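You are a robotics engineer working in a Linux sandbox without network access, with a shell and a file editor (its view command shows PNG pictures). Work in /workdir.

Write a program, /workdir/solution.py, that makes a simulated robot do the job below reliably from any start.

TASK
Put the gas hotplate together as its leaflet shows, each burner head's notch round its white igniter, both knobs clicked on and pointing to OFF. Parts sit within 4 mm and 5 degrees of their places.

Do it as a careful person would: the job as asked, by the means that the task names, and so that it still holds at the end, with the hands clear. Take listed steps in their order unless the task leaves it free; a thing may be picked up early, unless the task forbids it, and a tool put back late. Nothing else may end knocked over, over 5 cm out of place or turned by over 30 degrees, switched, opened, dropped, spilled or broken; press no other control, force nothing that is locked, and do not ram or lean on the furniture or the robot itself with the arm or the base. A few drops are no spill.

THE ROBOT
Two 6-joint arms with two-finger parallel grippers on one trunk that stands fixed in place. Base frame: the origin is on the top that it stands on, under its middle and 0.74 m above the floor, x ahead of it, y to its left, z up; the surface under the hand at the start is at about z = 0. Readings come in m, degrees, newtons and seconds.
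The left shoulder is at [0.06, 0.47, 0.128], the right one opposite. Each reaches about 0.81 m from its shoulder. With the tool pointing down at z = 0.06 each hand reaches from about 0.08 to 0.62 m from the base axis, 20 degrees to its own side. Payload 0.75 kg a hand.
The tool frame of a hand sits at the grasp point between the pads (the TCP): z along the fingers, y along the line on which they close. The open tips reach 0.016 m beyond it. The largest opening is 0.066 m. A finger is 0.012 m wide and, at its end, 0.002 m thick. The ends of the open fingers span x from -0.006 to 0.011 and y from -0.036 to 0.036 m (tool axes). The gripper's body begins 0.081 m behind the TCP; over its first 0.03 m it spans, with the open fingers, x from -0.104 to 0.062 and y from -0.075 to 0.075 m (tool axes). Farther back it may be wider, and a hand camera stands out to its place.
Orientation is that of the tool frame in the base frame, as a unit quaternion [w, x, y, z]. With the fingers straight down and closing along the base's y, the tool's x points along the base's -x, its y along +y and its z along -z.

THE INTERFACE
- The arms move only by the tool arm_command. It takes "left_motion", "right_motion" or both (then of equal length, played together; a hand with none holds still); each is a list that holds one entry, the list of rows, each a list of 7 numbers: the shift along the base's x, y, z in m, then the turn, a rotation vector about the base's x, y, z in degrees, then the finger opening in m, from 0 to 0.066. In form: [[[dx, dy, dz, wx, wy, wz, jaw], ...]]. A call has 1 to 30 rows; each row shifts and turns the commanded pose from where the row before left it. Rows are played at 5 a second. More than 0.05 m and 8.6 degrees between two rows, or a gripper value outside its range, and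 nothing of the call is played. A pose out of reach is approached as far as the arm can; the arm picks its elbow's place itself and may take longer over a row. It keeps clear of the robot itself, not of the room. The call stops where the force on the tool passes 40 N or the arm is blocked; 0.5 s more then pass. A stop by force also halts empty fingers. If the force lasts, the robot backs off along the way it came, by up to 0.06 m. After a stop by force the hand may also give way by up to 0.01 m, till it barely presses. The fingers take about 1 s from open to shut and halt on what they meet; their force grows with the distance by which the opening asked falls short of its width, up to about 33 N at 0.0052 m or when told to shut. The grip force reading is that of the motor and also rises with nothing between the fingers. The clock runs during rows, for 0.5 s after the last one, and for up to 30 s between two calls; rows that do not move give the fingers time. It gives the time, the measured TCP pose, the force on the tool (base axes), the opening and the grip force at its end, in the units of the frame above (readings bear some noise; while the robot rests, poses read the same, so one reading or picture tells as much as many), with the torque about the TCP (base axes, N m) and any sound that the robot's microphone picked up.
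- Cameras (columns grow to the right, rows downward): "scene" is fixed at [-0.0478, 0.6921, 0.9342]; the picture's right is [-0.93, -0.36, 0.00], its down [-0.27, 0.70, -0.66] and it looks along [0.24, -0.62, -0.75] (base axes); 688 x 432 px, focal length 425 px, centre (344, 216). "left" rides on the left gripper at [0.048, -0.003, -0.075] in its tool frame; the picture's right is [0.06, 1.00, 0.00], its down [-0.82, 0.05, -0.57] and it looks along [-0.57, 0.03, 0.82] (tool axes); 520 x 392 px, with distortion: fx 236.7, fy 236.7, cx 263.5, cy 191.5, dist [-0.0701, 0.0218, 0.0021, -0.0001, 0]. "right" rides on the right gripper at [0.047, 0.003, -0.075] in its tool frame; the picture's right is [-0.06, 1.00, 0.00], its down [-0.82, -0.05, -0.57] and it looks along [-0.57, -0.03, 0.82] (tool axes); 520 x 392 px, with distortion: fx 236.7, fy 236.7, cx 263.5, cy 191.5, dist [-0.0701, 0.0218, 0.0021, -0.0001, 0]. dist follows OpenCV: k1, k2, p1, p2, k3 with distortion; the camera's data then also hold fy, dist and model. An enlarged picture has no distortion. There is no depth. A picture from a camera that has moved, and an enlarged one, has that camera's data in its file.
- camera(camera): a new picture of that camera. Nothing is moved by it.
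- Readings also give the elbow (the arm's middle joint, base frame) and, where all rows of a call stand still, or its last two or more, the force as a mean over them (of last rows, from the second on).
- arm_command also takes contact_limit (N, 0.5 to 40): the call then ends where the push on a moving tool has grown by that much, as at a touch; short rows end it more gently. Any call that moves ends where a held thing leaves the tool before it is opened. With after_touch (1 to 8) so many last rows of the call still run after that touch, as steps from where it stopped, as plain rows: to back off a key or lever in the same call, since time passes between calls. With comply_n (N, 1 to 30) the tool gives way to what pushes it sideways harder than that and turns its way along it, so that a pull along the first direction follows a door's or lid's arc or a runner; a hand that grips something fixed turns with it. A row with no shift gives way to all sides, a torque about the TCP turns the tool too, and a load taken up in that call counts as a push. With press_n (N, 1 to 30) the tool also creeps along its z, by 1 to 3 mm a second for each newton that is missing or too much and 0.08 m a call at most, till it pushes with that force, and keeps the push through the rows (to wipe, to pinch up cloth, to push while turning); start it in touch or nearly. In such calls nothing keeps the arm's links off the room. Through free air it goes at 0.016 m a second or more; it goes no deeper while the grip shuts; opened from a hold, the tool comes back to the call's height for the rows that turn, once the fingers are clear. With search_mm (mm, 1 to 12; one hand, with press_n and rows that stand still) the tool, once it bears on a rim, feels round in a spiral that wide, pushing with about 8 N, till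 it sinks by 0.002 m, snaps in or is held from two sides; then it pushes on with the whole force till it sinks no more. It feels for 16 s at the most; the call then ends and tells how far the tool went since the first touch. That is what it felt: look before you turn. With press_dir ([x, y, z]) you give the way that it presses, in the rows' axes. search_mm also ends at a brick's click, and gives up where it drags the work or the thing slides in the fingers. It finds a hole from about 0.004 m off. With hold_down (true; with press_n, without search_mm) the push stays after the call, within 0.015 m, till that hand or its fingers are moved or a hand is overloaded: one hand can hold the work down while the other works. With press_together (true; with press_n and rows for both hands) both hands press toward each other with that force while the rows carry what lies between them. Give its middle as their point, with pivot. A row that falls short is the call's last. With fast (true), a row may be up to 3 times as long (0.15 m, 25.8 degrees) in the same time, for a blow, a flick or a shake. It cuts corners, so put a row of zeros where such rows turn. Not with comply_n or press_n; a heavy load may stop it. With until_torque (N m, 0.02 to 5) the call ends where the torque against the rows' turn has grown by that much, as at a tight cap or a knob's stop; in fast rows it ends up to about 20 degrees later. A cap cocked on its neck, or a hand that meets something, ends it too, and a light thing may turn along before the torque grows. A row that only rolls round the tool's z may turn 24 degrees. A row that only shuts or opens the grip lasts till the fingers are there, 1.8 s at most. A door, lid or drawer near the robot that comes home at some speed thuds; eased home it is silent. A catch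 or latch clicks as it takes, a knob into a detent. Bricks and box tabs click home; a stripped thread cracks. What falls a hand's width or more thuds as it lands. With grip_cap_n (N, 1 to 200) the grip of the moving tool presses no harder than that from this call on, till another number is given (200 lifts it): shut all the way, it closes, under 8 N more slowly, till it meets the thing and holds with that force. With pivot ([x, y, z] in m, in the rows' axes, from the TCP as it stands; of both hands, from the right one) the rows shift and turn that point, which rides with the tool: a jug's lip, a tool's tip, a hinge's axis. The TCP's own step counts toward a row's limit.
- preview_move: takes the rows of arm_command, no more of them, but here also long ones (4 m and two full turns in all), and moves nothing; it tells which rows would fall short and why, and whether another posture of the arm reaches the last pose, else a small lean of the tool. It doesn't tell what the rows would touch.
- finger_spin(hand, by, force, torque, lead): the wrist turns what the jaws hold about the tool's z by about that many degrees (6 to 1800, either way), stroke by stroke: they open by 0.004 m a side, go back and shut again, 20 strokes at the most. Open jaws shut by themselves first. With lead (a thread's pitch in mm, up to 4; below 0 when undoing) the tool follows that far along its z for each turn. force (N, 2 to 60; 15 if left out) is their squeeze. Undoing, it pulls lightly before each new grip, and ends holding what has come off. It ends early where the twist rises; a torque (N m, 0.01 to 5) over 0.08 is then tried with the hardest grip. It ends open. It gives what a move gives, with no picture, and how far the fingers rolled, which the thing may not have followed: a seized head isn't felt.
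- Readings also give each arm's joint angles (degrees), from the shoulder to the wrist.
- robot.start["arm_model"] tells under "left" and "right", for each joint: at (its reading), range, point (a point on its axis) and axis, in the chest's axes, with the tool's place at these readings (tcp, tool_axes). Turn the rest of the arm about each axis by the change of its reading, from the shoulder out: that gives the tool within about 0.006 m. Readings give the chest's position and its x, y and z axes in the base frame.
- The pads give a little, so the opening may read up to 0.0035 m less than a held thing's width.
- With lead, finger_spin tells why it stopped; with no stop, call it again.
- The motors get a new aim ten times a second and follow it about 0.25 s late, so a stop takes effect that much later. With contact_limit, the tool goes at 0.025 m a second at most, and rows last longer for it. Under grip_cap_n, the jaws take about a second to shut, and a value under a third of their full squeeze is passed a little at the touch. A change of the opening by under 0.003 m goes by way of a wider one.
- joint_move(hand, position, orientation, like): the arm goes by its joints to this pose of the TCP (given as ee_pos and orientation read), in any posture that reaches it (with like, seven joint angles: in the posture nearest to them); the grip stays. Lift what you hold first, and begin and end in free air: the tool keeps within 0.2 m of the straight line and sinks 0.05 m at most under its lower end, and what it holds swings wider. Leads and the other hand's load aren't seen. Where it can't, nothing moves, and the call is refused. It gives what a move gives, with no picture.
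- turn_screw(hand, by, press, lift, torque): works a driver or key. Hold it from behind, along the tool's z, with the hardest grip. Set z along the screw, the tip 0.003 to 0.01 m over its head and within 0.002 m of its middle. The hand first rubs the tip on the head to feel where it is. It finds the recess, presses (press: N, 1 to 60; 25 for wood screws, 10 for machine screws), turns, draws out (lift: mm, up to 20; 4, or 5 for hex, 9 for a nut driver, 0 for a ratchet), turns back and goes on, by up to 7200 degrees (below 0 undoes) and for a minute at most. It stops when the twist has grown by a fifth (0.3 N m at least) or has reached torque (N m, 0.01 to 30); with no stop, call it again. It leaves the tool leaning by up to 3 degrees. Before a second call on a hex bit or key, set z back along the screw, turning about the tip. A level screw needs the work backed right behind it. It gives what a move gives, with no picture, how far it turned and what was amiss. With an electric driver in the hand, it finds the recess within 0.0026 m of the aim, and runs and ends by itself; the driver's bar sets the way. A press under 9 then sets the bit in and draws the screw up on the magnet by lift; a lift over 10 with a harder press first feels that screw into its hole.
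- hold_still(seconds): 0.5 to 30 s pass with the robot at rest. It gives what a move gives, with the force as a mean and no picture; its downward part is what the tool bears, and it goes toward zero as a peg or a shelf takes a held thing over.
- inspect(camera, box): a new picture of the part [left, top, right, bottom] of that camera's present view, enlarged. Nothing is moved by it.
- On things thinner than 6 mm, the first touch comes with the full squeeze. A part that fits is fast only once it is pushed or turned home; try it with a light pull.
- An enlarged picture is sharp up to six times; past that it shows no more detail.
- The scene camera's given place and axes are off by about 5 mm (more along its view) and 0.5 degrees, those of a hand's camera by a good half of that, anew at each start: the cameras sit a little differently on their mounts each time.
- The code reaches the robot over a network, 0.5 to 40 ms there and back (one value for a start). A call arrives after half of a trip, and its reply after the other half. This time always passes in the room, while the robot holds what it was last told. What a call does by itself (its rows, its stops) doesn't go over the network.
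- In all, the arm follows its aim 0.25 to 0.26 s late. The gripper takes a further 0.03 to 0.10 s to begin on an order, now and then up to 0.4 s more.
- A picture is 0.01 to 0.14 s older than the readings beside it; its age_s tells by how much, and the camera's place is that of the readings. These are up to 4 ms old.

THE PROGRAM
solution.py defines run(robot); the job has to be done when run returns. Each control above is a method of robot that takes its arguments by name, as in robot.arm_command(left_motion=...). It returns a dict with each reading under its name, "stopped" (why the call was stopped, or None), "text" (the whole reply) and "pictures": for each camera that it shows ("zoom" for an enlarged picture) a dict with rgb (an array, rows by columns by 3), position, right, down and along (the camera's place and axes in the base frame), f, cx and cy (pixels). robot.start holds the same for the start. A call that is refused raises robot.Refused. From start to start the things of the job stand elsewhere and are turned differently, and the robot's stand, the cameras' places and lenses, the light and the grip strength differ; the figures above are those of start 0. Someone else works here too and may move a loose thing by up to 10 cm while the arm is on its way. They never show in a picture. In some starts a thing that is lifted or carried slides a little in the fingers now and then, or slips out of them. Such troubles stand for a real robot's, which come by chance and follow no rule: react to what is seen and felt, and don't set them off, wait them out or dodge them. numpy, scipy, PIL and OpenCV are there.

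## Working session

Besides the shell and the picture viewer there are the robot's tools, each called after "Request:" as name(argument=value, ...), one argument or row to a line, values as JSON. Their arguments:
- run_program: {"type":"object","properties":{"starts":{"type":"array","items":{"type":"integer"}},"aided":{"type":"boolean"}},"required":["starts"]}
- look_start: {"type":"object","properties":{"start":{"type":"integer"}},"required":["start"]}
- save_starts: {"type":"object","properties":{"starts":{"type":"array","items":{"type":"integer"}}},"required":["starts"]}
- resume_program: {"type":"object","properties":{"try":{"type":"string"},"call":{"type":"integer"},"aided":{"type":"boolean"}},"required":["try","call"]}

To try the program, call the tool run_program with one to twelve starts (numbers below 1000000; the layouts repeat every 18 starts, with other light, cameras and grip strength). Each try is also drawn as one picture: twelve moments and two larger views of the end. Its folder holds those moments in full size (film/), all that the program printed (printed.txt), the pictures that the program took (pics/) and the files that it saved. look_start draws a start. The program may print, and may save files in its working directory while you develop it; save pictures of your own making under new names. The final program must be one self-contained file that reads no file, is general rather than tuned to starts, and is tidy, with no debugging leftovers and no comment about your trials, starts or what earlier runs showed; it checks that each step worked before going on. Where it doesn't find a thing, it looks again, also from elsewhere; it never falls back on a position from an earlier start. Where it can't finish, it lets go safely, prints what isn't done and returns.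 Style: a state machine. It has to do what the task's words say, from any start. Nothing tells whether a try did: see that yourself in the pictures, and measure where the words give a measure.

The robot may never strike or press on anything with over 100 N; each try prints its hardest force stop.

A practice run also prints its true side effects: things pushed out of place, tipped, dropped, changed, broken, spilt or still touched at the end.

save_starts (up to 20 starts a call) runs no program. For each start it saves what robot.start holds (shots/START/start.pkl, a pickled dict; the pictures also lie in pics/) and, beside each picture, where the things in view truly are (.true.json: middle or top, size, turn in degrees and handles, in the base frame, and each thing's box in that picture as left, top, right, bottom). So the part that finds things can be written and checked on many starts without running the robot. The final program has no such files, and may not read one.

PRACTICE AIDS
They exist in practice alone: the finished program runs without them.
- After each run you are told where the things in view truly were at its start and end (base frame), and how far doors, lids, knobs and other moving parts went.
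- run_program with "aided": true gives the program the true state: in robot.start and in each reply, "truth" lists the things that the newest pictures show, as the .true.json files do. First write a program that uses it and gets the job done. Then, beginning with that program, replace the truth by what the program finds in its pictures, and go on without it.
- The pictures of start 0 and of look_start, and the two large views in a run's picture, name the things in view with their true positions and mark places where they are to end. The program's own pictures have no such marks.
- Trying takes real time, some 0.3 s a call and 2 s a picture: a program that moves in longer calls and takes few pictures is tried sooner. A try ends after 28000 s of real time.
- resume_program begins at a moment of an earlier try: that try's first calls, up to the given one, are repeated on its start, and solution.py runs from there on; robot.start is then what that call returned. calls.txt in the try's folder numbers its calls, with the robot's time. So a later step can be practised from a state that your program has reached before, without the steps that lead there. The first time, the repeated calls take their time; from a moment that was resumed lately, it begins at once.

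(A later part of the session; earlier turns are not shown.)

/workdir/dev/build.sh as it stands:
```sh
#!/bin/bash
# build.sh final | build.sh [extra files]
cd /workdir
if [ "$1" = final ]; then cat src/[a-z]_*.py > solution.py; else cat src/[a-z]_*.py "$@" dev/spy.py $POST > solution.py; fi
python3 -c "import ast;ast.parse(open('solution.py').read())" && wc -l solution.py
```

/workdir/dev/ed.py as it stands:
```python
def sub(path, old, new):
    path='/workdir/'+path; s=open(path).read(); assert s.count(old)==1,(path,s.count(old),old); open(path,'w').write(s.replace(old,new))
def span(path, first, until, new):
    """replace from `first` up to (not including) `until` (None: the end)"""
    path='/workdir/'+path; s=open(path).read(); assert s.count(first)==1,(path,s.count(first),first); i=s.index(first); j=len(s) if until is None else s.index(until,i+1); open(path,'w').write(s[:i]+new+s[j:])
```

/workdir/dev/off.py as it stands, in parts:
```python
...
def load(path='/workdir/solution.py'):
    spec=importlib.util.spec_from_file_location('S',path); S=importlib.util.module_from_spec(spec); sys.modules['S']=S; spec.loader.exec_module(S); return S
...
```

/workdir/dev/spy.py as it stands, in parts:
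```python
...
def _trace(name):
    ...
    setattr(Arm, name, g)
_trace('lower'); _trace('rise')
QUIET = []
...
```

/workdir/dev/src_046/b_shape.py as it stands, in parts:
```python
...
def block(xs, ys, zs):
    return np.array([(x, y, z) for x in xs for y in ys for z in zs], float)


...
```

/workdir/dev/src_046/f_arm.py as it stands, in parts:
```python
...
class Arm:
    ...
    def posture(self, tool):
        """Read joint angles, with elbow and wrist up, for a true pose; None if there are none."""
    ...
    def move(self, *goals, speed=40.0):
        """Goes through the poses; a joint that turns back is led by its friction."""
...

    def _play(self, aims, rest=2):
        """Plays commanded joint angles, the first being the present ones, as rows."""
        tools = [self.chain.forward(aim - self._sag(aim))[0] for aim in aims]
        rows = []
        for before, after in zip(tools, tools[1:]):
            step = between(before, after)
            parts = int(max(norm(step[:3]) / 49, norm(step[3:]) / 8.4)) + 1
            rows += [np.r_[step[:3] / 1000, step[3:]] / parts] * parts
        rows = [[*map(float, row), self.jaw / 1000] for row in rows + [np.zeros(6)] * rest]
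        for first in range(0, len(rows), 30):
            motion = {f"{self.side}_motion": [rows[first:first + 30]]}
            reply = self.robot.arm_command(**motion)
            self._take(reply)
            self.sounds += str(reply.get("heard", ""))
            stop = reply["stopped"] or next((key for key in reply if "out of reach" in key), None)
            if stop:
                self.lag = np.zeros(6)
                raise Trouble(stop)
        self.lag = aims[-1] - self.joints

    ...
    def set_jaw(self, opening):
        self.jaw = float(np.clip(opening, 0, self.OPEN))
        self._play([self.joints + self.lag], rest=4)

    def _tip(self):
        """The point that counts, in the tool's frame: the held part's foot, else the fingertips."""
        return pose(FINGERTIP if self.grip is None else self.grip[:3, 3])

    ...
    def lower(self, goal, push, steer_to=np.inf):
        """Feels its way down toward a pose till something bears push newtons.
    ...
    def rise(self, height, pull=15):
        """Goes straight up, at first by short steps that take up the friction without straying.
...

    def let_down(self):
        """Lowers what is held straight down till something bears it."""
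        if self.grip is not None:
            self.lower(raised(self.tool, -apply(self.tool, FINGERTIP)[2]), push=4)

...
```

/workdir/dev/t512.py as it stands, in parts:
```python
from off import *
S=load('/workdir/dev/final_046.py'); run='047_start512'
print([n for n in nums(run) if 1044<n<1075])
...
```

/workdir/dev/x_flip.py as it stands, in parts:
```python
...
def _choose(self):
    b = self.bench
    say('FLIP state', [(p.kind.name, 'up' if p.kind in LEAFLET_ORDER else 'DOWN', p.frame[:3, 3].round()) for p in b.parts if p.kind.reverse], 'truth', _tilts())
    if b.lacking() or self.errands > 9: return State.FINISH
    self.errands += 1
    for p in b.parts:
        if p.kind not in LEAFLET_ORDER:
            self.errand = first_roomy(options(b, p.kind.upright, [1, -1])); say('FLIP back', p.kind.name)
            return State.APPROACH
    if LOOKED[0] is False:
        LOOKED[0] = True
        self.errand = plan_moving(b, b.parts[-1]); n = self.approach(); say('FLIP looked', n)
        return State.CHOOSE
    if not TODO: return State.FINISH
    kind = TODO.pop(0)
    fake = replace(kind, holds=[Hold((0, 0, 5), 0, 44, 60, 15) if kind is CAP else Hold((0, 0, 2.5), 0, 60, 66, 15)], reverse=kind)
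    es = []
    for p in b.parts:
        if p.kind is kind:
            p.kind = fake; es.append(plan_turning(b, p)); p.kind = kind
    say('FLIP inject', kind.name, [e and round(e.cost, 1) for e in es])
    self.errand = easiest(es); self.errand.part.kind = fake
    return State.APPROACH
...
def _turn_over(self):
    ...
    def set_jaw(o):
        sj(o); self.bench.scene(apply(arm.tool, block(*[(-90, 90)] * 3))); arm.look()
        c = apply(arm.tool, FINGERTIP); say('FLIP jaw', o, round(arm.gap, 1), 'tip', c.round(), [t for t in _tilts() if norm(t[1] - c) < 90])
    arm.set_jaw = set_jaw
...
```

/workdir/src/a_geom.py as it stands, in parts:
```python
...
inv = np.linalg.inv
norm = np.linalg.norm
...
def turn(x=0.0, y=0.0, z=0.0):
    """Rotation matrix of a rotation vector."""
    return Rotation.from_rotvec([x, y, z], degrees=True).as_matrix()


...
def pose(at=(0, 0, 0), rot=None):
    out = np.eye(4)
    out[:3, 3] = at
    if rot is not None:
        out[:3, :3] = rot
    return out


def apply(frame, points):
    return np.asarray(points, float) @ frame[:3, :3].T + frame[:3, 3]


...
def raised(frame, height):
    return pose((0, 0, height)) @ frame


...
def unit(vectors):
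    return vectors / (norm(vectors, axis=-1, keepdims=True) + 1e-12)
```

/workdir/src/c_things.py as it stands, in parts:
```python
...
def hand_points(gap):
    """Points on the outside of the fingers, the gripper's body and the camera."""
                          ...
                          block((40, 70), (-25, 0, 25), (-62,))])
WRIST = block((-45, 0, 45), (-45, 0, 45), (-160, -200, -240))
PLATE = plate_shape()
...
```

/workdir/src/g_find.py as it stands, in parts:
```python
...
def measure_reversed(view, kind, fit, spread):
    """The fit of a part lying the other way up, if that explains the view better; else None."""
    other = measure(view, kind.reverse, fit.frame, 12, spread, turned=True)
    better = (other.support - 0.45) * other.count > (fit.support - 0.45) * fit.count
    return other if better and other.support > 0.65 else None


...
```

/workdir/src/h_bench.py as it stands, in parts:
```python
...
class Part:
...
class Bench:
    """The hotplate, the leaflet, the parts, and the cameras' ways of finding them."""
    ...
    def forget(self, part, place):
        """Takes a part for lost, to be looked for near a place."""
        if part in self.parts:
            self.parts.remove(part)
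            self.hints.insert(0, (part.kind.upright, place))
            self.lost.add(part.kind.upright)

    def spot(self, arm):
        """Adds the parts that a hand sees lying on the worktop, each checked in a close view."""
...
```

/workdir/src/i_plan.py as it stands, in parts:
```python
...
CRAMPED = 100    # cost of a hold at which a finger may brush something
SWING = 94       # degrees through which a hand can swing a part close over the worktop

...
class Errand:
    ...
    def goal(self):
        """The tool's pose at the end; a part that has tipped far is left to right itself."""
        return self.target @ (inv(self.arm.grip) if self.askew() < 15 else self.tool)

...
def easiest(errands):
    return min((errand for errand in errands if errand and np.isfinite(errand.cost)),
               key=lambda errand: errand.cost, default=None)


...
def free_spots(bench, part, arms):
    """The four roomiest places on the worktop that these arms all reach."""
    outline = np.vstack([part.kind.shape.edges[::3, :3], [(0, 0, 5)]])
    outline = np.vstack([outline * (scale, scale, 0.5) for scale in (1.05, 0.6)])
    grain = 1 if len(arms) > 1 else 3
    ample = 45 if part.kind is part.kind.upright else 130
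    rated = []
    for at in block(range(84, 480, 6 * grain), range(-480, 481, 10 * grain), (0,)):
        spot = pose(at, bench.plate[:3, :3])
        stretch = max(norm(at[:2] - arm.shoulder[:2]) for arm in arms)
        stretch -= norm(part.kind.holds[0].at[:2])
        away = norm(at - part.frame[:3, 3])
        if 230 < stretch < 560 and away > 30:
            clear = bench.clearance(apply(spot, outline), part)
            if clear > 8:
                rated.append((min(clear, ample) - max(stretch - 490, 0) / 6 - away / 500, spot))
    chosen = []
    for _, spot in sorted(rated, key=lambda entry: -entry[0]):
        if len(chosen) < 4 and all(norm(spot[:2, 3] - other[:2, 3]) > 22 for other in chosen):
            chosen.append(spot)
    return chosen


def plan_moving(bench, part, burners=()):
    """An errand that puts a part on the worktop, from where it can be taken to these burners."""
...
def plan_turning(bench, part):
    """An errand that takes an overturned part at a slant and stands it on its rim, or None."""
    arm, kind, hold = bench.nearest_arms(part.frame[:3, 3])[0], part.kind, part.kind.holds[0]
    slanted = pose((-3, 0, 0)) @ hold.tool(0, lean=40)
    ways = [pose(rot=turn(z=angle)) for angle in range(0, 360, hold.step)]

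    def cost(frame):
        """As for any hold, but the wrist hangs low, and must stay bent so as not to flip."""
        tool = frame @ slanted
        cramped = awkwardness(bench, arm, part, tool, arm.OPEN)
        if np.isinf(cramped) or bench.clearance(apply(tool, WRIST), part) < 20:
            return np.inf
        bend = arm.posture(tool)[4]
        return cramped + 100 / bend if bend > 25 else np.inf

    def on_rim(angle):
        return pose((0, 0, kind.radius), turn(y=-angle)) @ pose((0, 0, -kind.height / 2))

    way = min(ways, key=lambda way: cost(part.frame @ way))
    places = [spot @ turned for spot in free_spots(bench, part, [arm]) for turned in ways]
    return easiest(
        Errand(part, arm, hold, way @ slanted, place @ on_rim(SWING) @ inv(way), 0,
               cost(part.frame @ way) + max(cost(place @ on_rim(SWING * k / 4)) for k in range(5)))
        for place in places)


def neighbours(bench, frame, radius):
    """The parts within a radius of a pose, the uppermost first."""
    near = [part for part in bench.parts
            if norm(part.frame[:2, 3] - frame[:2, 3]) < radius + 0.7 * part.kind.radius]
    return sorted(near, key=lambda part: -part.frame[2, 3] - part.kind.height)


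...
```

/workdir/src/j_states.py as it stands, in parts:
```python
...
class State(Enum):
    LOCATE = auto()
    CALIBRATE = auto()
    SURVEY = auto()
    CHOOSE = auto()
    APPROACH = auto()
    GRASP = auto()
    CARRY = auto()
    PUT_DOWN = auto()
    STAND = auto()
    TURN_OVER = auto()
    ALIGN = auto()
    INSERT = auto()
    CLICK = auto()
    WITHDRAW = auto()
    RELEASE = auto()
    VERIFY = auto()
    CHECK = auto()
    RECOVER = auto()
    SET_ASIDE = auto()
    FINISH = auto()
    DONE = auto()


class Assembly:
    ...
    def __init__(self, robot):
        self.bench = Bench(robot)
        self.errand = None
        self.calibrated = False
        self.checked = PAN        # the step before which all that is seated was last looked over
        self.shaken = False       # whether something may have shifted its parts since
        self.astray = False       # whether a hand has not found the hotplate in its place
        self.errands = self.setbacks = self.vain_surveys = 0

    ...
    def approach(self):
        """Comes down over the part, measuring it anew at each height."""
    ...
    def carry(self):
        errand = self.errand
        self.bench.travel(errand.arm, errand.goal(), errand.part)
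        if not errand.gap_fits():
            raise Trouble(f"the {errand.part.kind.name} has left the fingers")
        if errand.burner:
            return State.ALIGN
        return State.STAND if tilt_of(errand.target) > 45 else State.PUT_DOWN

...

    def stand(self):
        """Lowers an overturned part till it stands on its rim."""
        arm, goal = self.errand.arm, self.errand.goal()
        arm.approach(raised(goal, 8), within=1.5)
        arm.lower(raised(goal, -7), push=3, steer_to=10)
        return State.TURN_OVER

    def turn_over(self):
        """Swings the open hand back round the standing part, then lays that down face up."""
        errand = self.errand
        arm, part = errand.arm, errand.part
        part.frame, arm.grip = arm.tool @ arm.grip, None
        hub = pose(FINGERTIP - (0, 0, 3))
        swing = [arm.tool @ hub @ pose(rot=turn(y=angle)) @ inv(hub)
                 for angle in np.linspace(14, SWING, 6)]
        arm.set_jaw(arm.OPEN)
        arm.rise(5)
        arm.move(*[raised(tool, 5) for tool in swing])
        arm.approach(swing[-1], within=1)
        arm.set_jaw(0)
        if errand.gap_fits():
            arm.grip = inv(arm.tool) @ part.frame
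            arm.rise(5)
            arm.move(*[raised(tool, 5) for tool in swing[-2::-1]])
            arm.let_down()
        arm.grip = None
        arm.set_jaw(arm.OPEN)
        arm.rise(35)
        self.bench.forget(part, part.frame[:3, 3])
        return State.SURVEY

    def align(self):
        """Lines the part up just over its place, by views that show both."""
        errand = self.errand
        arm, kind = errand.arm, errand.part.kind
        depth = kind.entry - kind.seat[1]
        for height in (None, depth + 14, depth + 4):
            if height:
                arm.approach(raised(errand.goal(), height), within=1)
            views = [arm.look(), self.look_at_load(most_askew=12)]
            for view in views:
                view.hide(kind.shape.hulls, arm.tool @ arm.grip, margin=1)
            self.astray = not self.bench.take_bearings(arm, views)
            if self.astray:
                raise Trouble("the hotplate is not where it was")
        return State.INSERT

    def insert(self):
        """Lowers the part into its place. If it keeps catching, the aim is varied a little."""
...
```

View /workdir/pics/m1.png

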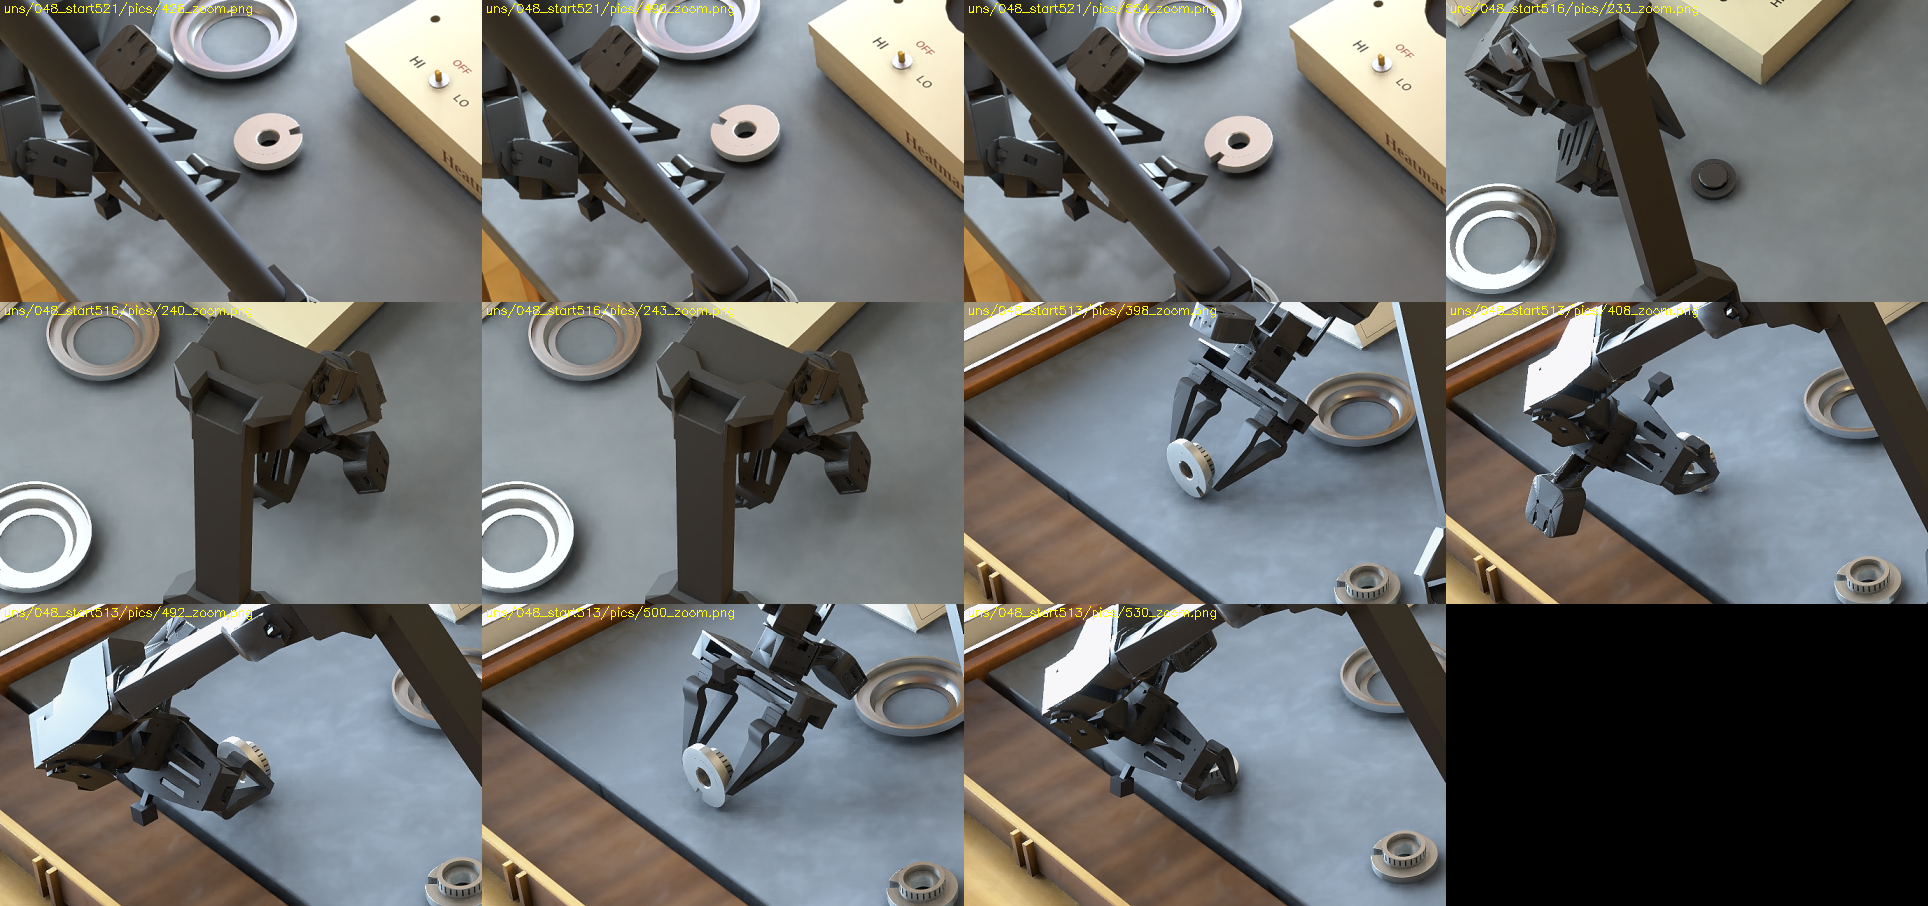

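```bash
cd /workdir/dev; cat > /tmp/e4.py <<'E'
import sys; sys.path.insert(0,'/workdir/dev')
from ed import *
sub('src/g_find.py','(other.support - 0.45) * other.count > (fit.support - 0.45) * fit.count','(other.support - 0.37) * other.count > (fit.support - 0.37) * fit.count')
sub('src/c_things.py','WRIST = block((-45, 0, 45), (-45, 0, 45), (-160, -200, -240))','''WRIST = np.vstack([block((-45, 0, 45), (-45, 0, 45), (-160, -200, -240)),
                   block((-130, -90), (-30, 0, 30), (-85, -120, -155))])''')
sub('src/f_arm.py','def _play(self, aims, rest=2):','def _play(self, aims, rest=2, **options):')
sub('src/f_arm.py','self.robot.arm_command(**motion)','self.robot.arm_command(**motion, **options)')
sub('src/f_arm.py','''    def _tip(self):''','''    def limit_grip(self, newtons=200):
        self._play([self.joints + self.lag], rest=4, grip_cap_n=newtons)

    def _tip(self):''')
sub('src/f_arm.py','''    def let_down(self):''','''    def roll(self, way, radius):
        """Tips a disc that stands on its rim over that way, letting it pivot in a light grip."""
        try:
            self.limit_grip(4)
            for angle in np.radians(range(4, 50, 7)):
                step = radius * np.radians(7) * (np.cos(angle) * way - (0, 0, np.sin(angle)))
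                lift = np.clip(0.4 * (self.force[2] - self.unloaded - 4), -1.2, 1.2)
                self.move(raised(pose(step) @ self.tool, lift))
            self.grip = None
            self.set_jaw(self.OPEN)
        finally:
            self.limit_grip()

    def let_down(self):''')
sub('src/i_plan.py','SWING = 94 ','SWING = 98 ')
sub('src/i_plan.py','''    """The four roomiest places on the worktop that these arms all reach."""''','''    """The roomiest places on the worktop that these arms all reach."""''')
sub('src/i_plan.py','    ample = 45 if part.kind is part.kind.upright else 130\n','    ample, count, spacing = (45, 4, 22) if part.kind is part.kind.upright else (130, 14, 45)\n')
sub('src/i_plan.py','''        if len(chosen) < 4 and all(norm(spot[:2, 3] - other[:2, 3]) > 22 for other in chosen):
            chosen.append(spot)
''','''        if len(chosen) == count:
            break
        if all(norm(spot[:2, 3] - other[:2, 3]) > spacing for other in chosen):
            chosen.append(spot)
''')
span('src/i_plan.py','''    def on_rim(angle):''','def neighbours','''    way = min(ways, key=lambda way: cost(part.frame @ way))
    taking = cost(part.frame @ way)
    on_rim = pose((kind.radius, 0, kind.radius), turn(y=-SWING)) @ pose((0, 0, -kind.height / 2))
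    rolled = pose((-kind.radius, 0, 0)) @ on_rim
    places = [spot @ turned for spot in free_spots(bench, part, [arm]) for turned in ways]
    return easiest(Errand(part, arm, hold, way @ slanted, place @ on_rim @ inv(way), 0,
                          taking + max(cost(place @ on_rim), cost(place @ rolled)))
                   for place in places)


''')
sub('src/j_states.py','    STAND = auto()\n','')
sub('src/j_states.py','State.STAND if','State.TURN_OVER if')
span('src/j_states.py','    def stand(self):','    def align(self):','''    def turn_over(self):
        """Stands an overturned part on its rim and tips it on over; it is then looked for anew."""
        errand = self.errand
        arm, part = errand.arm, errand.part
        arm.approach(raised(errand.goal(), 8), within=1.5)
        arm.lower(raised(errand.goal(), -7), push=3, steer_to=10)
        arm.roll(unit(errand.target[:3, 2] * (1, 1, 0)), part.kind.radius)
        arm.rise(35)
        self.bench.forget(part, errand.target[:3, 3])
        return State.SURVEY

''')
sub('dev/x_flip.py','self.errands > 9','self.errands > 7')
sub('dev/x_flip.py',"        sj(o); self.bench","        self.bench")
sub('dev/x_flip.py',"if norm(t[1] - c) < 90])","if norm(t[1] - c) < 60]); sj(o)")
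sub('dev/spy.py',"_trace('lower'); _trace('rise')","_trace('lower'); _trace('rise'); _trace('roll')")
E
python3 /tmp/e4.py; ./build.sh final; cat > tplan.py <<'E'
from off import *
import pickle,time
S=load()
class R: pass
r=R(); r.start=pickle.load(open('/workdir/shots/0/start.pkl','rb'))
b=S.Bench(r); b.plate=S.pose((370,-15,64)); b.leaflet=S.pose((548,-49,0))
L=[(S.PAN,353,302),(S.HEAD,589,374),(S.CAP,393,465),(S.GRATE,415,-302),(S.PAN,85,225),(S.HEAD,193,447),(S.CAP,520,-456),(S.GRATE,81,-244),(S.KNOB,256,-409),(S.KNOB,362,-561),(S.CAP,150,-20)]
b.parts=[S.Part(k,S.pose((x,y,0))) for k,x,y in L]
for p in b.parts:
    if p.kind.reverse:
        p.kind=p.kind.reverse; t=time.time(); e=S.plan_turning(b,p); m=S.plan_moving(b,p)
        print(p.kind.name,p.frame[:2,3],e and (round(e.cost,1),e.target[:3,3].round(),e.arm.posture(e.target@e.tool).round(),S.apply(e.target@e.tool,S.hand_points(66))[:,2].min().round()),m and m.target[:2,3],round(time.time()-t,1)); p.kind=p.kind.reverse
E
python3 tplan.py; cd ..; dev/build.sh dev/x_flip.py dev/x_short.py
```

```text
2227 solution.py
burner head [589. 374.] (np.float64(4.4), array([442., 355.,  31.]), array([  -6.,   40.,   86.,   43.,   96., -139.]), np.float64(11.0)) [462. 390.] 6.8
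burner cap [393. 465.] (np.float64(3.9), array([447., 395.,  23.]), array([ -10.,   42.,   84.,   41.,   98., -141.]), np.float64(4.0)) [444. 480.] 6.8
burner head [193. 447.] (np.float64(105.5), array([442., 355.,  31.]), array([  -6.,   40.,   86.,   43.,   96., -139.]), np.float64(11.0)) [462. 390.] 18.8
burner cap [ 520. -456.] (np.float64(4.1), array([ 447., -455.,   23.]), array([ -17.,   44.,   79.,   36.,  103., -144.]), np.float64(4.0)) [ 462. -480.] 6.9
burner cap [150. -20.] None [ 426. -480.] 6.4
2391 solution.py
```

Request:
run_program(
  starts=[520,516,518,521,501],
  aided=true,
)

```text
start 520: the program ran to its end; ended at 560 s after 397 calls; force stops 0; side effects: none; picture: runs/049_start520/film.png
truly, at the start (base frame, m): drip pan middle [0.44, 0.385, 0.01], turned 177.0 degrees; burner head middle [0.323, 0.35, 0.01], turned 85.0 degrees; burner cap middle [0.334, 0.512, 0.008], turned -154.0 degrees; small grate middle [0.48, -0.326, 0.021], turned -86.0 degrees; drip pan middle [0.15, 0.305, 0.01], turned -74.0 degrees; burner head middle [0.457, 0.521, 0.01], turned -18.0 degrees; burner cap middle [0.498, -0.452, 0.008], turned -60.0 degrees; small grate middle [0.259, -0.303, 0.021], turned -108.0 degrees; red knob middle [0.373, -0.481, 0.014], turned 75.0 degrees; red knob middle [0.573, -0.53, 0.014], turned -46.0 degrees; gas hotplate middle [0.349, -0.015, 0.039], turned -90.0 degrees; hotplate leaflet middle [0.587, 0.071, 0.133], turned -90.0 degrees
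truly, at the end (base frame, m): drip pan middle [0.44, 0.385, 0.01], turned 177.0 degrees; burner head middle [0.323, 0.35, 0.01], turned 85.0 degrees; burner cap middle [0.117, 0.183, 0.008], turned -23.0 degrees; small grate middle [0.48, -0.326, 0.021], turned -86.0 degrees; drip pan middle [0.15, 0.305, 0.01], turned -74.0 degrees; burner head middle [0.297, 0.477, 0.01], turned 3.0 degrees; burner cap middle [0.498, -0.452, 0.008], turned -60.0 degrees; small grate middle [0.259, -0.303, 0.021], turned -108.0 degrees; red knob middle [0.373, -0.481, 0.014], turned 75.0 degrees; red knob middle [0.573, -0.53, 0.014], turned -46.0 degrees; coffee filter ring middle [0.355, -0.845, 0.013], turned -90.0 degrees; linen tray middle [0.375, 0.87, 0.023], turned 0.0 degrees; coffee basket middle [0.405, -0.965, 0.023], turned -90.0 degrees
                                                                                                                                                                                                                                                                                                                                                                                                                                                                                                                                                                                                                                                                                                                                                                                                                                                                                                                                                                                                                                                                                                                                                                                                                                                                                                                                                                                                                                                                                                                                                                                                            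                                                                                                                                                                                                                                                                                                                                                                                                                                                                                                                                                                                                                                                                                                                                                                                                                                                                                                                                                                                      .

start 516: the program ran to its end; ended at 565 s after 405 calls; force stops 0; side effects: none; picture: runs/049_start516/film.png
truly, at the start (base frame, m): drip pan middle [0.422, 0.252, 0.01], turned -87.0 degrees; burner head middle [0.585, 0.422, 0.01], turned -115.0 degrees; burner cap middle [0.31, 0.3, 0.008], turned 152.0 degrees; small grate middle [0.414, -0.355, 0.021], turned -88.0 degrees; drip pan middle [0.306, 0.47, 0.01], turned 90.0 degrees; burner head middle [0.479, 0.494, 0.01], turned 16.0 degrees; burner cap middle [0.245, -0.486, 0.008], turned -102.0 degrees; small grate middle [0.238, -0.336, 0.021], turned -171.0 degrees; red knob middle [0.468, -0.495, 0.014], turned -19.0 degrees; red knob middle [0.333, -0.471, 0.014], turned -164.0 degrees; gas hotplate middle [0.349, -0.015, 0.039],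 turned -90.0 degrees; hotplate leaflet middle [0.63, 0.106, 0.133], turned -87.0 degrees
truly, at the end (base frame, m): drip pan middle [0.422, 0.252, 0.01], turned -87.0 degrees; burner head middle [0.585, 0.422, 0.01], turned -115.0 degrees; burner cap middle [0.31, 0.3, 0.008], turned 152.0 degrees; small grate middle [0.414, -0.355, 0.021], turned -88.0 degrees; drip pan middle [0.306, 0.47, 0.01], turned 90.0 degrees; burner head middle [0.414, 0.387, 0.01], turned -31.0 degrees; burner cap middle [0.041, -0.149, 0.008], turned 91.0 degrees; small grate middle [0.238, -0.336, 0.021], turned -171.0 degrees; red knob middle [0.468, -0.495, 0.014], turned -19.0 degrees; red knob middle [0.333, -0.471, 0.014], turned -164.0 degrees; coffee filter ring middle [0.355, -0.845, 0.013], turned -90.0 degrees; linen tray middle [0.375, 0.87, 0.023], turned 0.0 degrees; coffee basket middle [0.405, -0.965, 0.023], turned -90.0 degrees
                                                                                                                                                                                                                                                                                                                                                                                                                                                                                                                                                                                                                                                                                                                                                                                                                                                                                                                                                                                                                                                                                                                                                                                                                                                                                                                                                                                                                                                                                                             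                                                                                                                                                                                                                                                                                                                                                                                                                                                                                                                                                                                                                                                                                                                                                                                                                                                                                                                                                                                                                                                                                     .

start 518: the program ran to its end; ended at 562 s after 404 calls; force stops 0; side effects: none; picture: runs/049_start518/film.png
truly, at the start (base frame, m): drip pan middle [0.401, 0.331, 0.01], turned -84.0 degrees; burner head middle [0.536, 0.392, 0.01], turned -163.0 degrees; burner cap middle [0.061, 0.259, 0.008], turned 165.0 degrees; small grate middle [0.412, -0.277, 0.021], turned -89.0 degrees; drip pan middle [0.251, 0.361, 0.01], turned -104.0 degrees; burner head middle [0.435, 0.464, 0.01], turned 40.0 degrees; burner cap middle [0.541, -0.41, 0.008], turned -39.0 degrees; small grate middle [0.222, -0.303, 0.021], turned -98.0 degrees; red knob middle [0.254, -0.48, 0.014], turned -101.0 degrees; red knob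 middle [0.435, -0.408, 0.014], turned -46.0 degrees; gas hotplate middle [0.298, 0.035, 0.039], turned -90.0 degrees; hotplate leaflet middle [0.579, 0.022, 0.133], turned -89.0 degrees
truly, at the end (base frame, m): drip pan middle [0.401, 0.331, 0.01], turned -84.0 degrees; burner head middle [0.536, 0.392, 0.01], turned -163.0 degrees; burner cap middle [0.061, 0.259, 0.008], turned 165.0 degrees; small grate middle [0.412, -0.277, 0.021], turned -89.0 degrees; drip pan middle [0.251, 0.361, 0.01], turned -104.0 degrees; burner head middle [0.433, 0.476, 0.01], turned 35.0 degrees; burner cap middle [0.356, -0.479, 0.008], turned 13.0 degrees; small grate middle [0.222, -0.303, 0.021], turned -98.0 degrees; red knob middle [0.435, -0.408, 0.014], turned -46.0 degrees; coffee filter ring middle [0.305, -0.795, 0.013], turned -90.0 degrees; coffee basket middle [0.355, -0.915, 0.023], turned -90.0 degrees; linen tray middle [0.325, 0.92, 0.023], turned 0.0 degrees
                                                                                                                                                                                                                                                                                                                                                                                                                                                                                                                                                                                                                                                                                                                                                                                                                                                                                                                                                                                                                                                                                                                                                                                                                                                                                                                                                                                                                                                                       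                                                                                                                                                                                                                                                                                                                                                                                                                                                                                                                                                                                                                                                                                                                                                                                                                                                                                                                                                                                                                                                                                                                           .

start 521: the program ran to its end; ended at 575 s after 416 calls; force stops 0; side effects: none; picture: runs/049_start521/film.png
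truly, at the start (base frame, m): drip pan middle [0.46, 0.339, 0.01], turned -76.0 degrees; burner head middle [0.666, 0.382, 0.01], turned 69.0 degrees; burner cap middle [0.278, 0.474, 0.008], turned 168.0 degrees; small grate middle [0.496, -0.304, 0.021], turned -160.0 degrees; drip pan middle [0.187, 0.338, 0.01], turned 15.0 degrees; burner head middle [0.367, 0.483, 0.01], turned 111.0 degrees; burner cap middle [0.379, -0.442, 0.008], turned -125.0 degrees; small grate middle [0.153, -0.245, 0.021], turned 3.0 degrees; red knob middle [0.503, -0.116, 0.014], turned -92.0 degrees; red knob middle [0.21, -0.407, 0.014], turned 75.0 degrees; coffee filter ring middle [0.355, -0.795, 0.013], turned -90.0 degrees; gas hotplate middle [0.348, 0.035, 0.039], turned -90.0 degrees; coffee basket middle [0.405, -0.915, 0.023], turned -90.0 degrees; hotplate leaflet middle [0.643, 0.041, 0.133], turned -89.0 degrees
truly, at the end (base frame, m): drip pan middle [0.46, 0.339, 0.01], turned -76.0 degrees; burner head middle [0.666, 0.382, 0.01], turned 69.0 degrees; burner cap middle [0.278, 0.474, 0.008], turned 168.0 degrees; small grate middle [0.496, -0.304, 0.021], turned -160.0 degrees; drip pan middle [0.187, 0.338, 0.01], turned 15.0 degrees; burner head middle [0.395, 0.478, 0.01], turned 93.0 degrees; burner cap middle [0.407, -0.448, 0.008], turned -97.0 degrees; small grate middle [0.153, -0.245, 0.021], turned 3.0 degrees; red knob middle [0.503, -0.116, 0.014], turned -92.0 degrees; red knob middle [0.21, -0.407, 0.014], turned 75.0 degrees; coffee filter ring middle [0.355, -0.795, 0.013], turned -90.0 degrees; coffee basket middle [0.405, -0.915, 0.023], turned -90.0 degrees; linen tray middle [0.375, 0.92, 0.023], turned 0.0 degrees; pump stem middle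 [0.285, -0.985, 0.08], turned -90.0 degrees
                                                                                                                                                                                                                                                                                                                                                                                                                                                                                                                                                                                                                                                                                                                                                                                                                                                                                                                                                                                                                                                                                                                                                                                                                                                                                                                                                                                                                                                                                                                                                                                                                                                                                                                                                                                                                                                                                                                                                                                                                                                                                                                                                                                                                                                                                                                                                                                                                                                   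                                                                                                                                               .

start 501: the program ran to its end; ended at 565 s after 404 calls; force stops 0; side effects: none; picture: runs/049_start501/film.png
truly, at the start (base frame, m): drip pan middle [0.458, 0.263, 0.01], turned -82.0 degrees; burner head middle [0.536, 0.395, 0.01], turned 40.0 degrees; burner cap middle [0.23, 0.462, 0.008], turned -51.0 degrees; small grate middle [0.535, -0.378, 0.021], turned 168.0 degrees; drip pan middle [0.288, 0.336, 0.01], turned 109.0 degrees; burner head middle [0.431, 0.424, 0.01], turned -57.0 degrees; burner cap middle [0.402, -0.277, 0.008], turned 19.0 degrees; small grate middle [0.231, -0.361, 0.021], turned 12.0 degrees; red knob middle [0.238, -0.495, 0.014], turned 106.0 degrees; red knob middle [0.381, -0.436, 0.014], turned -130.0 degrees; gas hotplate middle [0.349, -0.015, 0.039], turned -90.0 degrees; hotplate leaflet middle [0.608, -0.057, 0.133], turned -89.0 degrees
truly, at the end (base frame, m): drip pan middle [0.458, 0.263, 0.01], turned -82.0 degrees; burner head middle [0.536, 0.395, 0.01], turned 40.0 degrees; burner cap middle [0.36, 0.48, 0.008], turned -32.0 degrees; small grate middle [0.535, -0.378, 0.021], turned 168.0 degrees; drip pan middle [0.288, 0.336, 0.01], turned 109.0 degrees; burner head middle [0.451, 0.487, 0.01], turned -16.0 degrees; burner cap middle [0.402, -0.277, 0.008], turned 19.0 degrees; small grate middle [0.231, -0.361, 0.021], turned 12.0 degrees; red knob middle [0.238, -0.495, 0.014], turned 106.0 degrees; red knob middle [0.381, -0.436, 0.014], turned -130.0 degrees; coffee filter ring middle [0.355, -0.845, 0.013], turned -90.0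 degrees; linen tray middle [0.375, 0.87, 0.023], turned 0.0 degrees; coffee basket middle [0.405, -0.965, 0.023], turned -90.0 degrees
                                                                                                                                                                                                                                                                                                                                                                                                                                                                                                                                                                                                                                                                                                                                                                                                                                                                                                                                                                                                                                                                                                                                                                                                                                                                                                                                                                                                                                                                                                                                                                                                                                                                                                                                                                                                                                                                                                                                                                                                                                                                                                                                                                                                                                                                                                                                                        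                                                                                                                                                                                                                                          .
```

```bash
cd /workdir; for d in runs/049_*; do echo == $d; sed -n '/FLIP inject/,$p' $d/printed.txt | grep -E "FLIP (inject|back|jaw)|^[A-Z_]+:|Trace|Error|real |ADD| roll " | sed 's/array//g; s/burner //g; s/truth off.*tilt/T/; s/  */ /g' | cut -c1-120; done
```

```text
== runs/049_start501
[89 150s] FLIP inject cap [4.3, None]
[144 223s] FLIP jaw 66.0 43.9 tip [334. 471. 14.] [('cap', ([324., 476., 20.]), 131)]
[146 226s] roll 0.0/4 0.0/1 0.1/5 -0.6/4 -1.2/5 -1.7/5 -4.2/5 -6.1/5 stray 15.75
[157 242s] ADD cap [337.2 482.8 1.7] tilt 0 | T 180
[159 246s] FLIP back cap
[216 319s] FLIP jaw 66.0 44.2 tip [370. 470. 8.] [('cap', ([360., 479., 11.]), 17)]
[218 322s] roll 0.0/4 0.1/0 -0.5/3 -1.8/3 -4.1/3 -7.0/2 -10.2/2 -12.6/3 stray 16.7
[228 337s] ADD cap [369.6 474.1 3. ] tilt 1 | T 0
[241 351s] FLIP inject head [4.1, 4.4]
[302 431s] FLIP jaw 66.0 59.7 tip [454. 438. 18.] [('head', ([445., 448., 18.]), 152)]
[304 434s] roll 0.0/4 -0.1/2 -0.2/3 -1.3/4 -3.2/4 -6.9/3 -8.8/4 -10.8/5 stray 22.52
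[318 452s] ADD head [459.3 449.1 -1.7] tilt 0 | T 180
[318 452s] FLIP back head
[375 526s] FLIP jaw 66.0 59.8 tip [459. 473. 16.] [('head', ([450., 482., 26.]), 36)]
[377 528s] roll 0.0/4 1.0/0 -0.1/1 -0.3/4 -2.1/5 -4.0/5 -7.1/5 -11.9/2 stray 22.01
[389 546s] ADD head [462.7 482.1 -1.3] tilt 1 | T 0
real 410 s, cpu 60 s, pictures 93
== runs/049_start516
[90 144s] FLIP inject cap [5.3, 4.7]
[142 217s] FLIP jaw 66.0 43.7 tip [ 145. -179. 8.] [('cap', ([ 140., -176., 16.]), 148)]
[144 220s] roll 0.0/5 0.2/1 0.0/3 -1.3/5 -2.5/5 -4.1/4 -7.0/4 -10.2/3 stray 16.79
[154 235s] ADD cap [ 139.5 -178.2 0.7] tilt 1 | T 180
[156 239s] FLIP back cap
[217 315s] FLIP jaw 66.0 43.9 tip [ 111. -150. 6.] [('cap', ([ 104., -146., 11.]), 16)]
[219 318s] roll 0.0/4 -0.3/2 -1.5/3 -3.3/3 -5.7/2 -8.4/2 -11.0/2 -13.4/3 stray 16.82
[229 333s] ADD cap [ 105.9 -149.6 0.5] tilt 1 | T 0
CHOOSE: the cap is not where it was
[244 350s] ADD cap [ 44. -154.5 0.1] tilt 1 | T 0
[244 350s] FLIP inject head [4.0, 4.8]
[309 438s] FLIP jaw 66.0 59.6 tip [436. 468. 11.] [('head', ([444., 469., 16.]), 160)]
[311 441s] roll 0.0/5 0.0/2 -0.5/3 -2.9/3 -4.7/3 -7.6/3 -9.6/5 -13.4/3 stray 21.75
[323 457s] ADD head [444.4 476.9 -2.6] tilt 0 | T 180
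[323 457s] FLIP back head
[377 526s] FLIP jaw 66.0 60.0 tip [403. 387. 14.] [('head', ([411., 385., 25.]), 34)]
[379 529s] roll 0.0/4 0.4/0 -0.0/2 -1.0/4 -2.8/4 -4.2/4 -8.4/3 -12.9/2 stray 22.9
[390 545s] ADD head [411.3 391.2 -2.6] tilt 0 | T 0
real 389 s, cpu 60 s, pictures 97
== runs/049_start518
[88 148s] FLIP inject cap [4.4, 4.2]
[144 226s] FLIP jaw 66.0 44.0 tip [ 457. -471. 11.] [('cap', ([ 461., -475., 16.]), 150)]
[146 229s] roll 0.0/4 1.4/1 0.0/2 0.1/4 -0.5/6 -1.3/6 -3.0/6 -7.7/2 stray 16.4
[157 244s] ADD cap [ 460. -478.3 0.5] tilt 1 | T 180
[159 248s] FLIP back cap
[213 316s] FLIP jaw 66.0 44.1 tip [ 350. -472. 6.] [('cap', ([ 355., -477., 12.]), 21)]
[215 320s] roll 0.0/4 -0.2/2 -1.3/2 -2.6/4 -4.5/2 -8.1/1 -10.0/2 -12.2/4 stray 16.62
[226 336s] ADD cap [ 354.6 -478.4 -5.2] tilt 1 | T 0
[238 349s] FLIP inject head [4.0, 4.4]
[304 434s] FLIP jaw 66.0 59.1 tip [454. 470. 10.] [('head', ([464., 471., 19.]), 147)]
[306 436s] roll 0.0/4 -0.1/1 -0.5/4 -1.8/4 -3.5/4 -6.0/4 -8.3/4 -11.6/4 stray 22.98
[319 454s] ADD head [469.2 486.7 -4.9] tilt 0 | T 180
[319 454s] FLIP back head
[375 524s] FLIP jaw 66.0 59.6 tip [423. 473. 12.] [('head', ([431., 472., 26.]), 38)]
[377 526s] roll 0.0/4 0.9/1 0.1/2 -0.4/4 -2.2/5 -3.5/5 -6.4/4 -10.3/3 stray 22.53
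[388 542s] ADD head [428.6 481.2 -4.8] tilt 1 | T 0
real 409 s, cpu 61 s, pictures 92
== runs/049_start520
[91 150s] FLIP inject cap [4.5, 4.6]
[145 223s] FLIP jaw 66.0 42.8 tip [ 91. 151. 10.] [('cap', ([ 89., 151., 12.]), 162)]
[147 226s] roll 0.0/5 -0.3/2 -0.5/5 -1.8/5 -3.1/5 -4.5/3 -8.5/2 -12.0/2 stray 17.52
[157 240s] ADD cap [ 93.3 153. 2. ] tilt 0 | T 180
[159 243s] FLIP back cap
[214 317s] FLIP jaw 66.0 44.0 tip [128. 185. 10.] [('cap', ([124., 184., 13.]), 29)]
[216 320s] roll 0.0/5 0.1/1 -0.4/3 -1.7/4 -3.0/3 -5.1/3 -8.1/3 -11.3/3 stray 16.5
[226 334s] ADD cap [122.3 185.4 2.3] tilt 1 | T 0
[238 348s] FLIP inject head [4.1, 6.1]
[300 432s] FLIP jaw 66.0 59.6 tip [352. 467. 14.] [('head', ([351., 469., 20.]), 144)]
[302 435s] roll 0.0/4 0.6/1 -0.2/3 -1.2/4 -3.0/5 -4.8/4 -8.3/5 -10.7/6 stray 22.62
[313 450s] ADD head [363.9 488.7 -3.3] tilt 0 | T 180
[313 450s] FLIP back head
[370 523s] FLIP jaw 66.0 59.5 tip [297. 473. 14.] [('head', ([296., 473., 27.]), 39)]
[372 526s] roll 0.0/3 0.1/0 -0.0/2 -1.3/6 -2.8/5 -4.7/5 -7.3/4 -11.3/3 stray 22.77
[382 541s] ADD head [300.7 481.7 -2.8] tilt 0 | T 0
real 412 s, cpu 64 s, pictures 95
== runs/049_start521
[102 159s] FLIP inject cap [4.1, 4.1]
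[156 237s] FLIP jaw 66.0 44.0 tip [ 407. -475. 11.] [('cap', ([ 406., -477., 20.]), 128)]
[158 241s] roll 0.0/4 1.5/1 0.4/1 -0.1/3 -1.0/5 -2.6/5 -4.8/5 -7.2/5 stray 18.04
[170 258s] ADD cap [ 410.2 -482.4 0.1] tilt 0 | T 180
[172 262s] FLIP back cap
[228 332s] FLIP jaw 66.0 44.1 tip [ 405. -444. 7.] [('cap', ([ 406., -448., 11.]), 15)]
[230 335s] roll 0.0/4 0.5/1 0.0/2 -1.1/3 -4.4/2 -6.9/1 -9.7/2 -13.2/3 stray 18.27
[241 351s] ADD cap [ 411.1 -448.3 -8.3] tilt 0 | T 0
[253 364s] FLIP inject head [4.0, 4.9]
[315 444s] FLIP jaw 66.0 59.6 tip [453. 468. 18.] [('head', ([459., 469., 20.]), 145)]
[317 448s] roll 0.0/4 0.7/1 0.0/3 -1.0/5 -2.9/4 -7.3/3 -8.5/5 -9.9/5 stray 21.18
[330 465s] ADD head [464.8 482.1 -2.6] tilt 0 | T 180
[330 465s] FLIP back head
[387 535s] FLIP jaw 66.0 59.5 tip [388. 473. 12.] [('head', ([393., 475., 23.]), 29)]
[389 539s] roll 0.0/4 0.1/2 -0.4/5 -2.1/5 -3.8/4 -5.8/5 -9.3/3 -14.5/2 stray 22.47
[400 555s] ADD head [392.9 480. -2.3] tilt 1 | T 0
real 422 s, cpu 69 s, pictures 103
```

```bash
cd /workdir && dev/build.sh final && wc -l solution.py && awk 'length>100' solution.py | wc -l && python3 -m py_compile solution.py && cp solution.py dev/final_050.py && grep -n -i "truth\|open(\|imwrite\|pickle\|debug\|spy" solution.py | head -20
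```

```text
2227 solution.py
2227 solution.py
0
```

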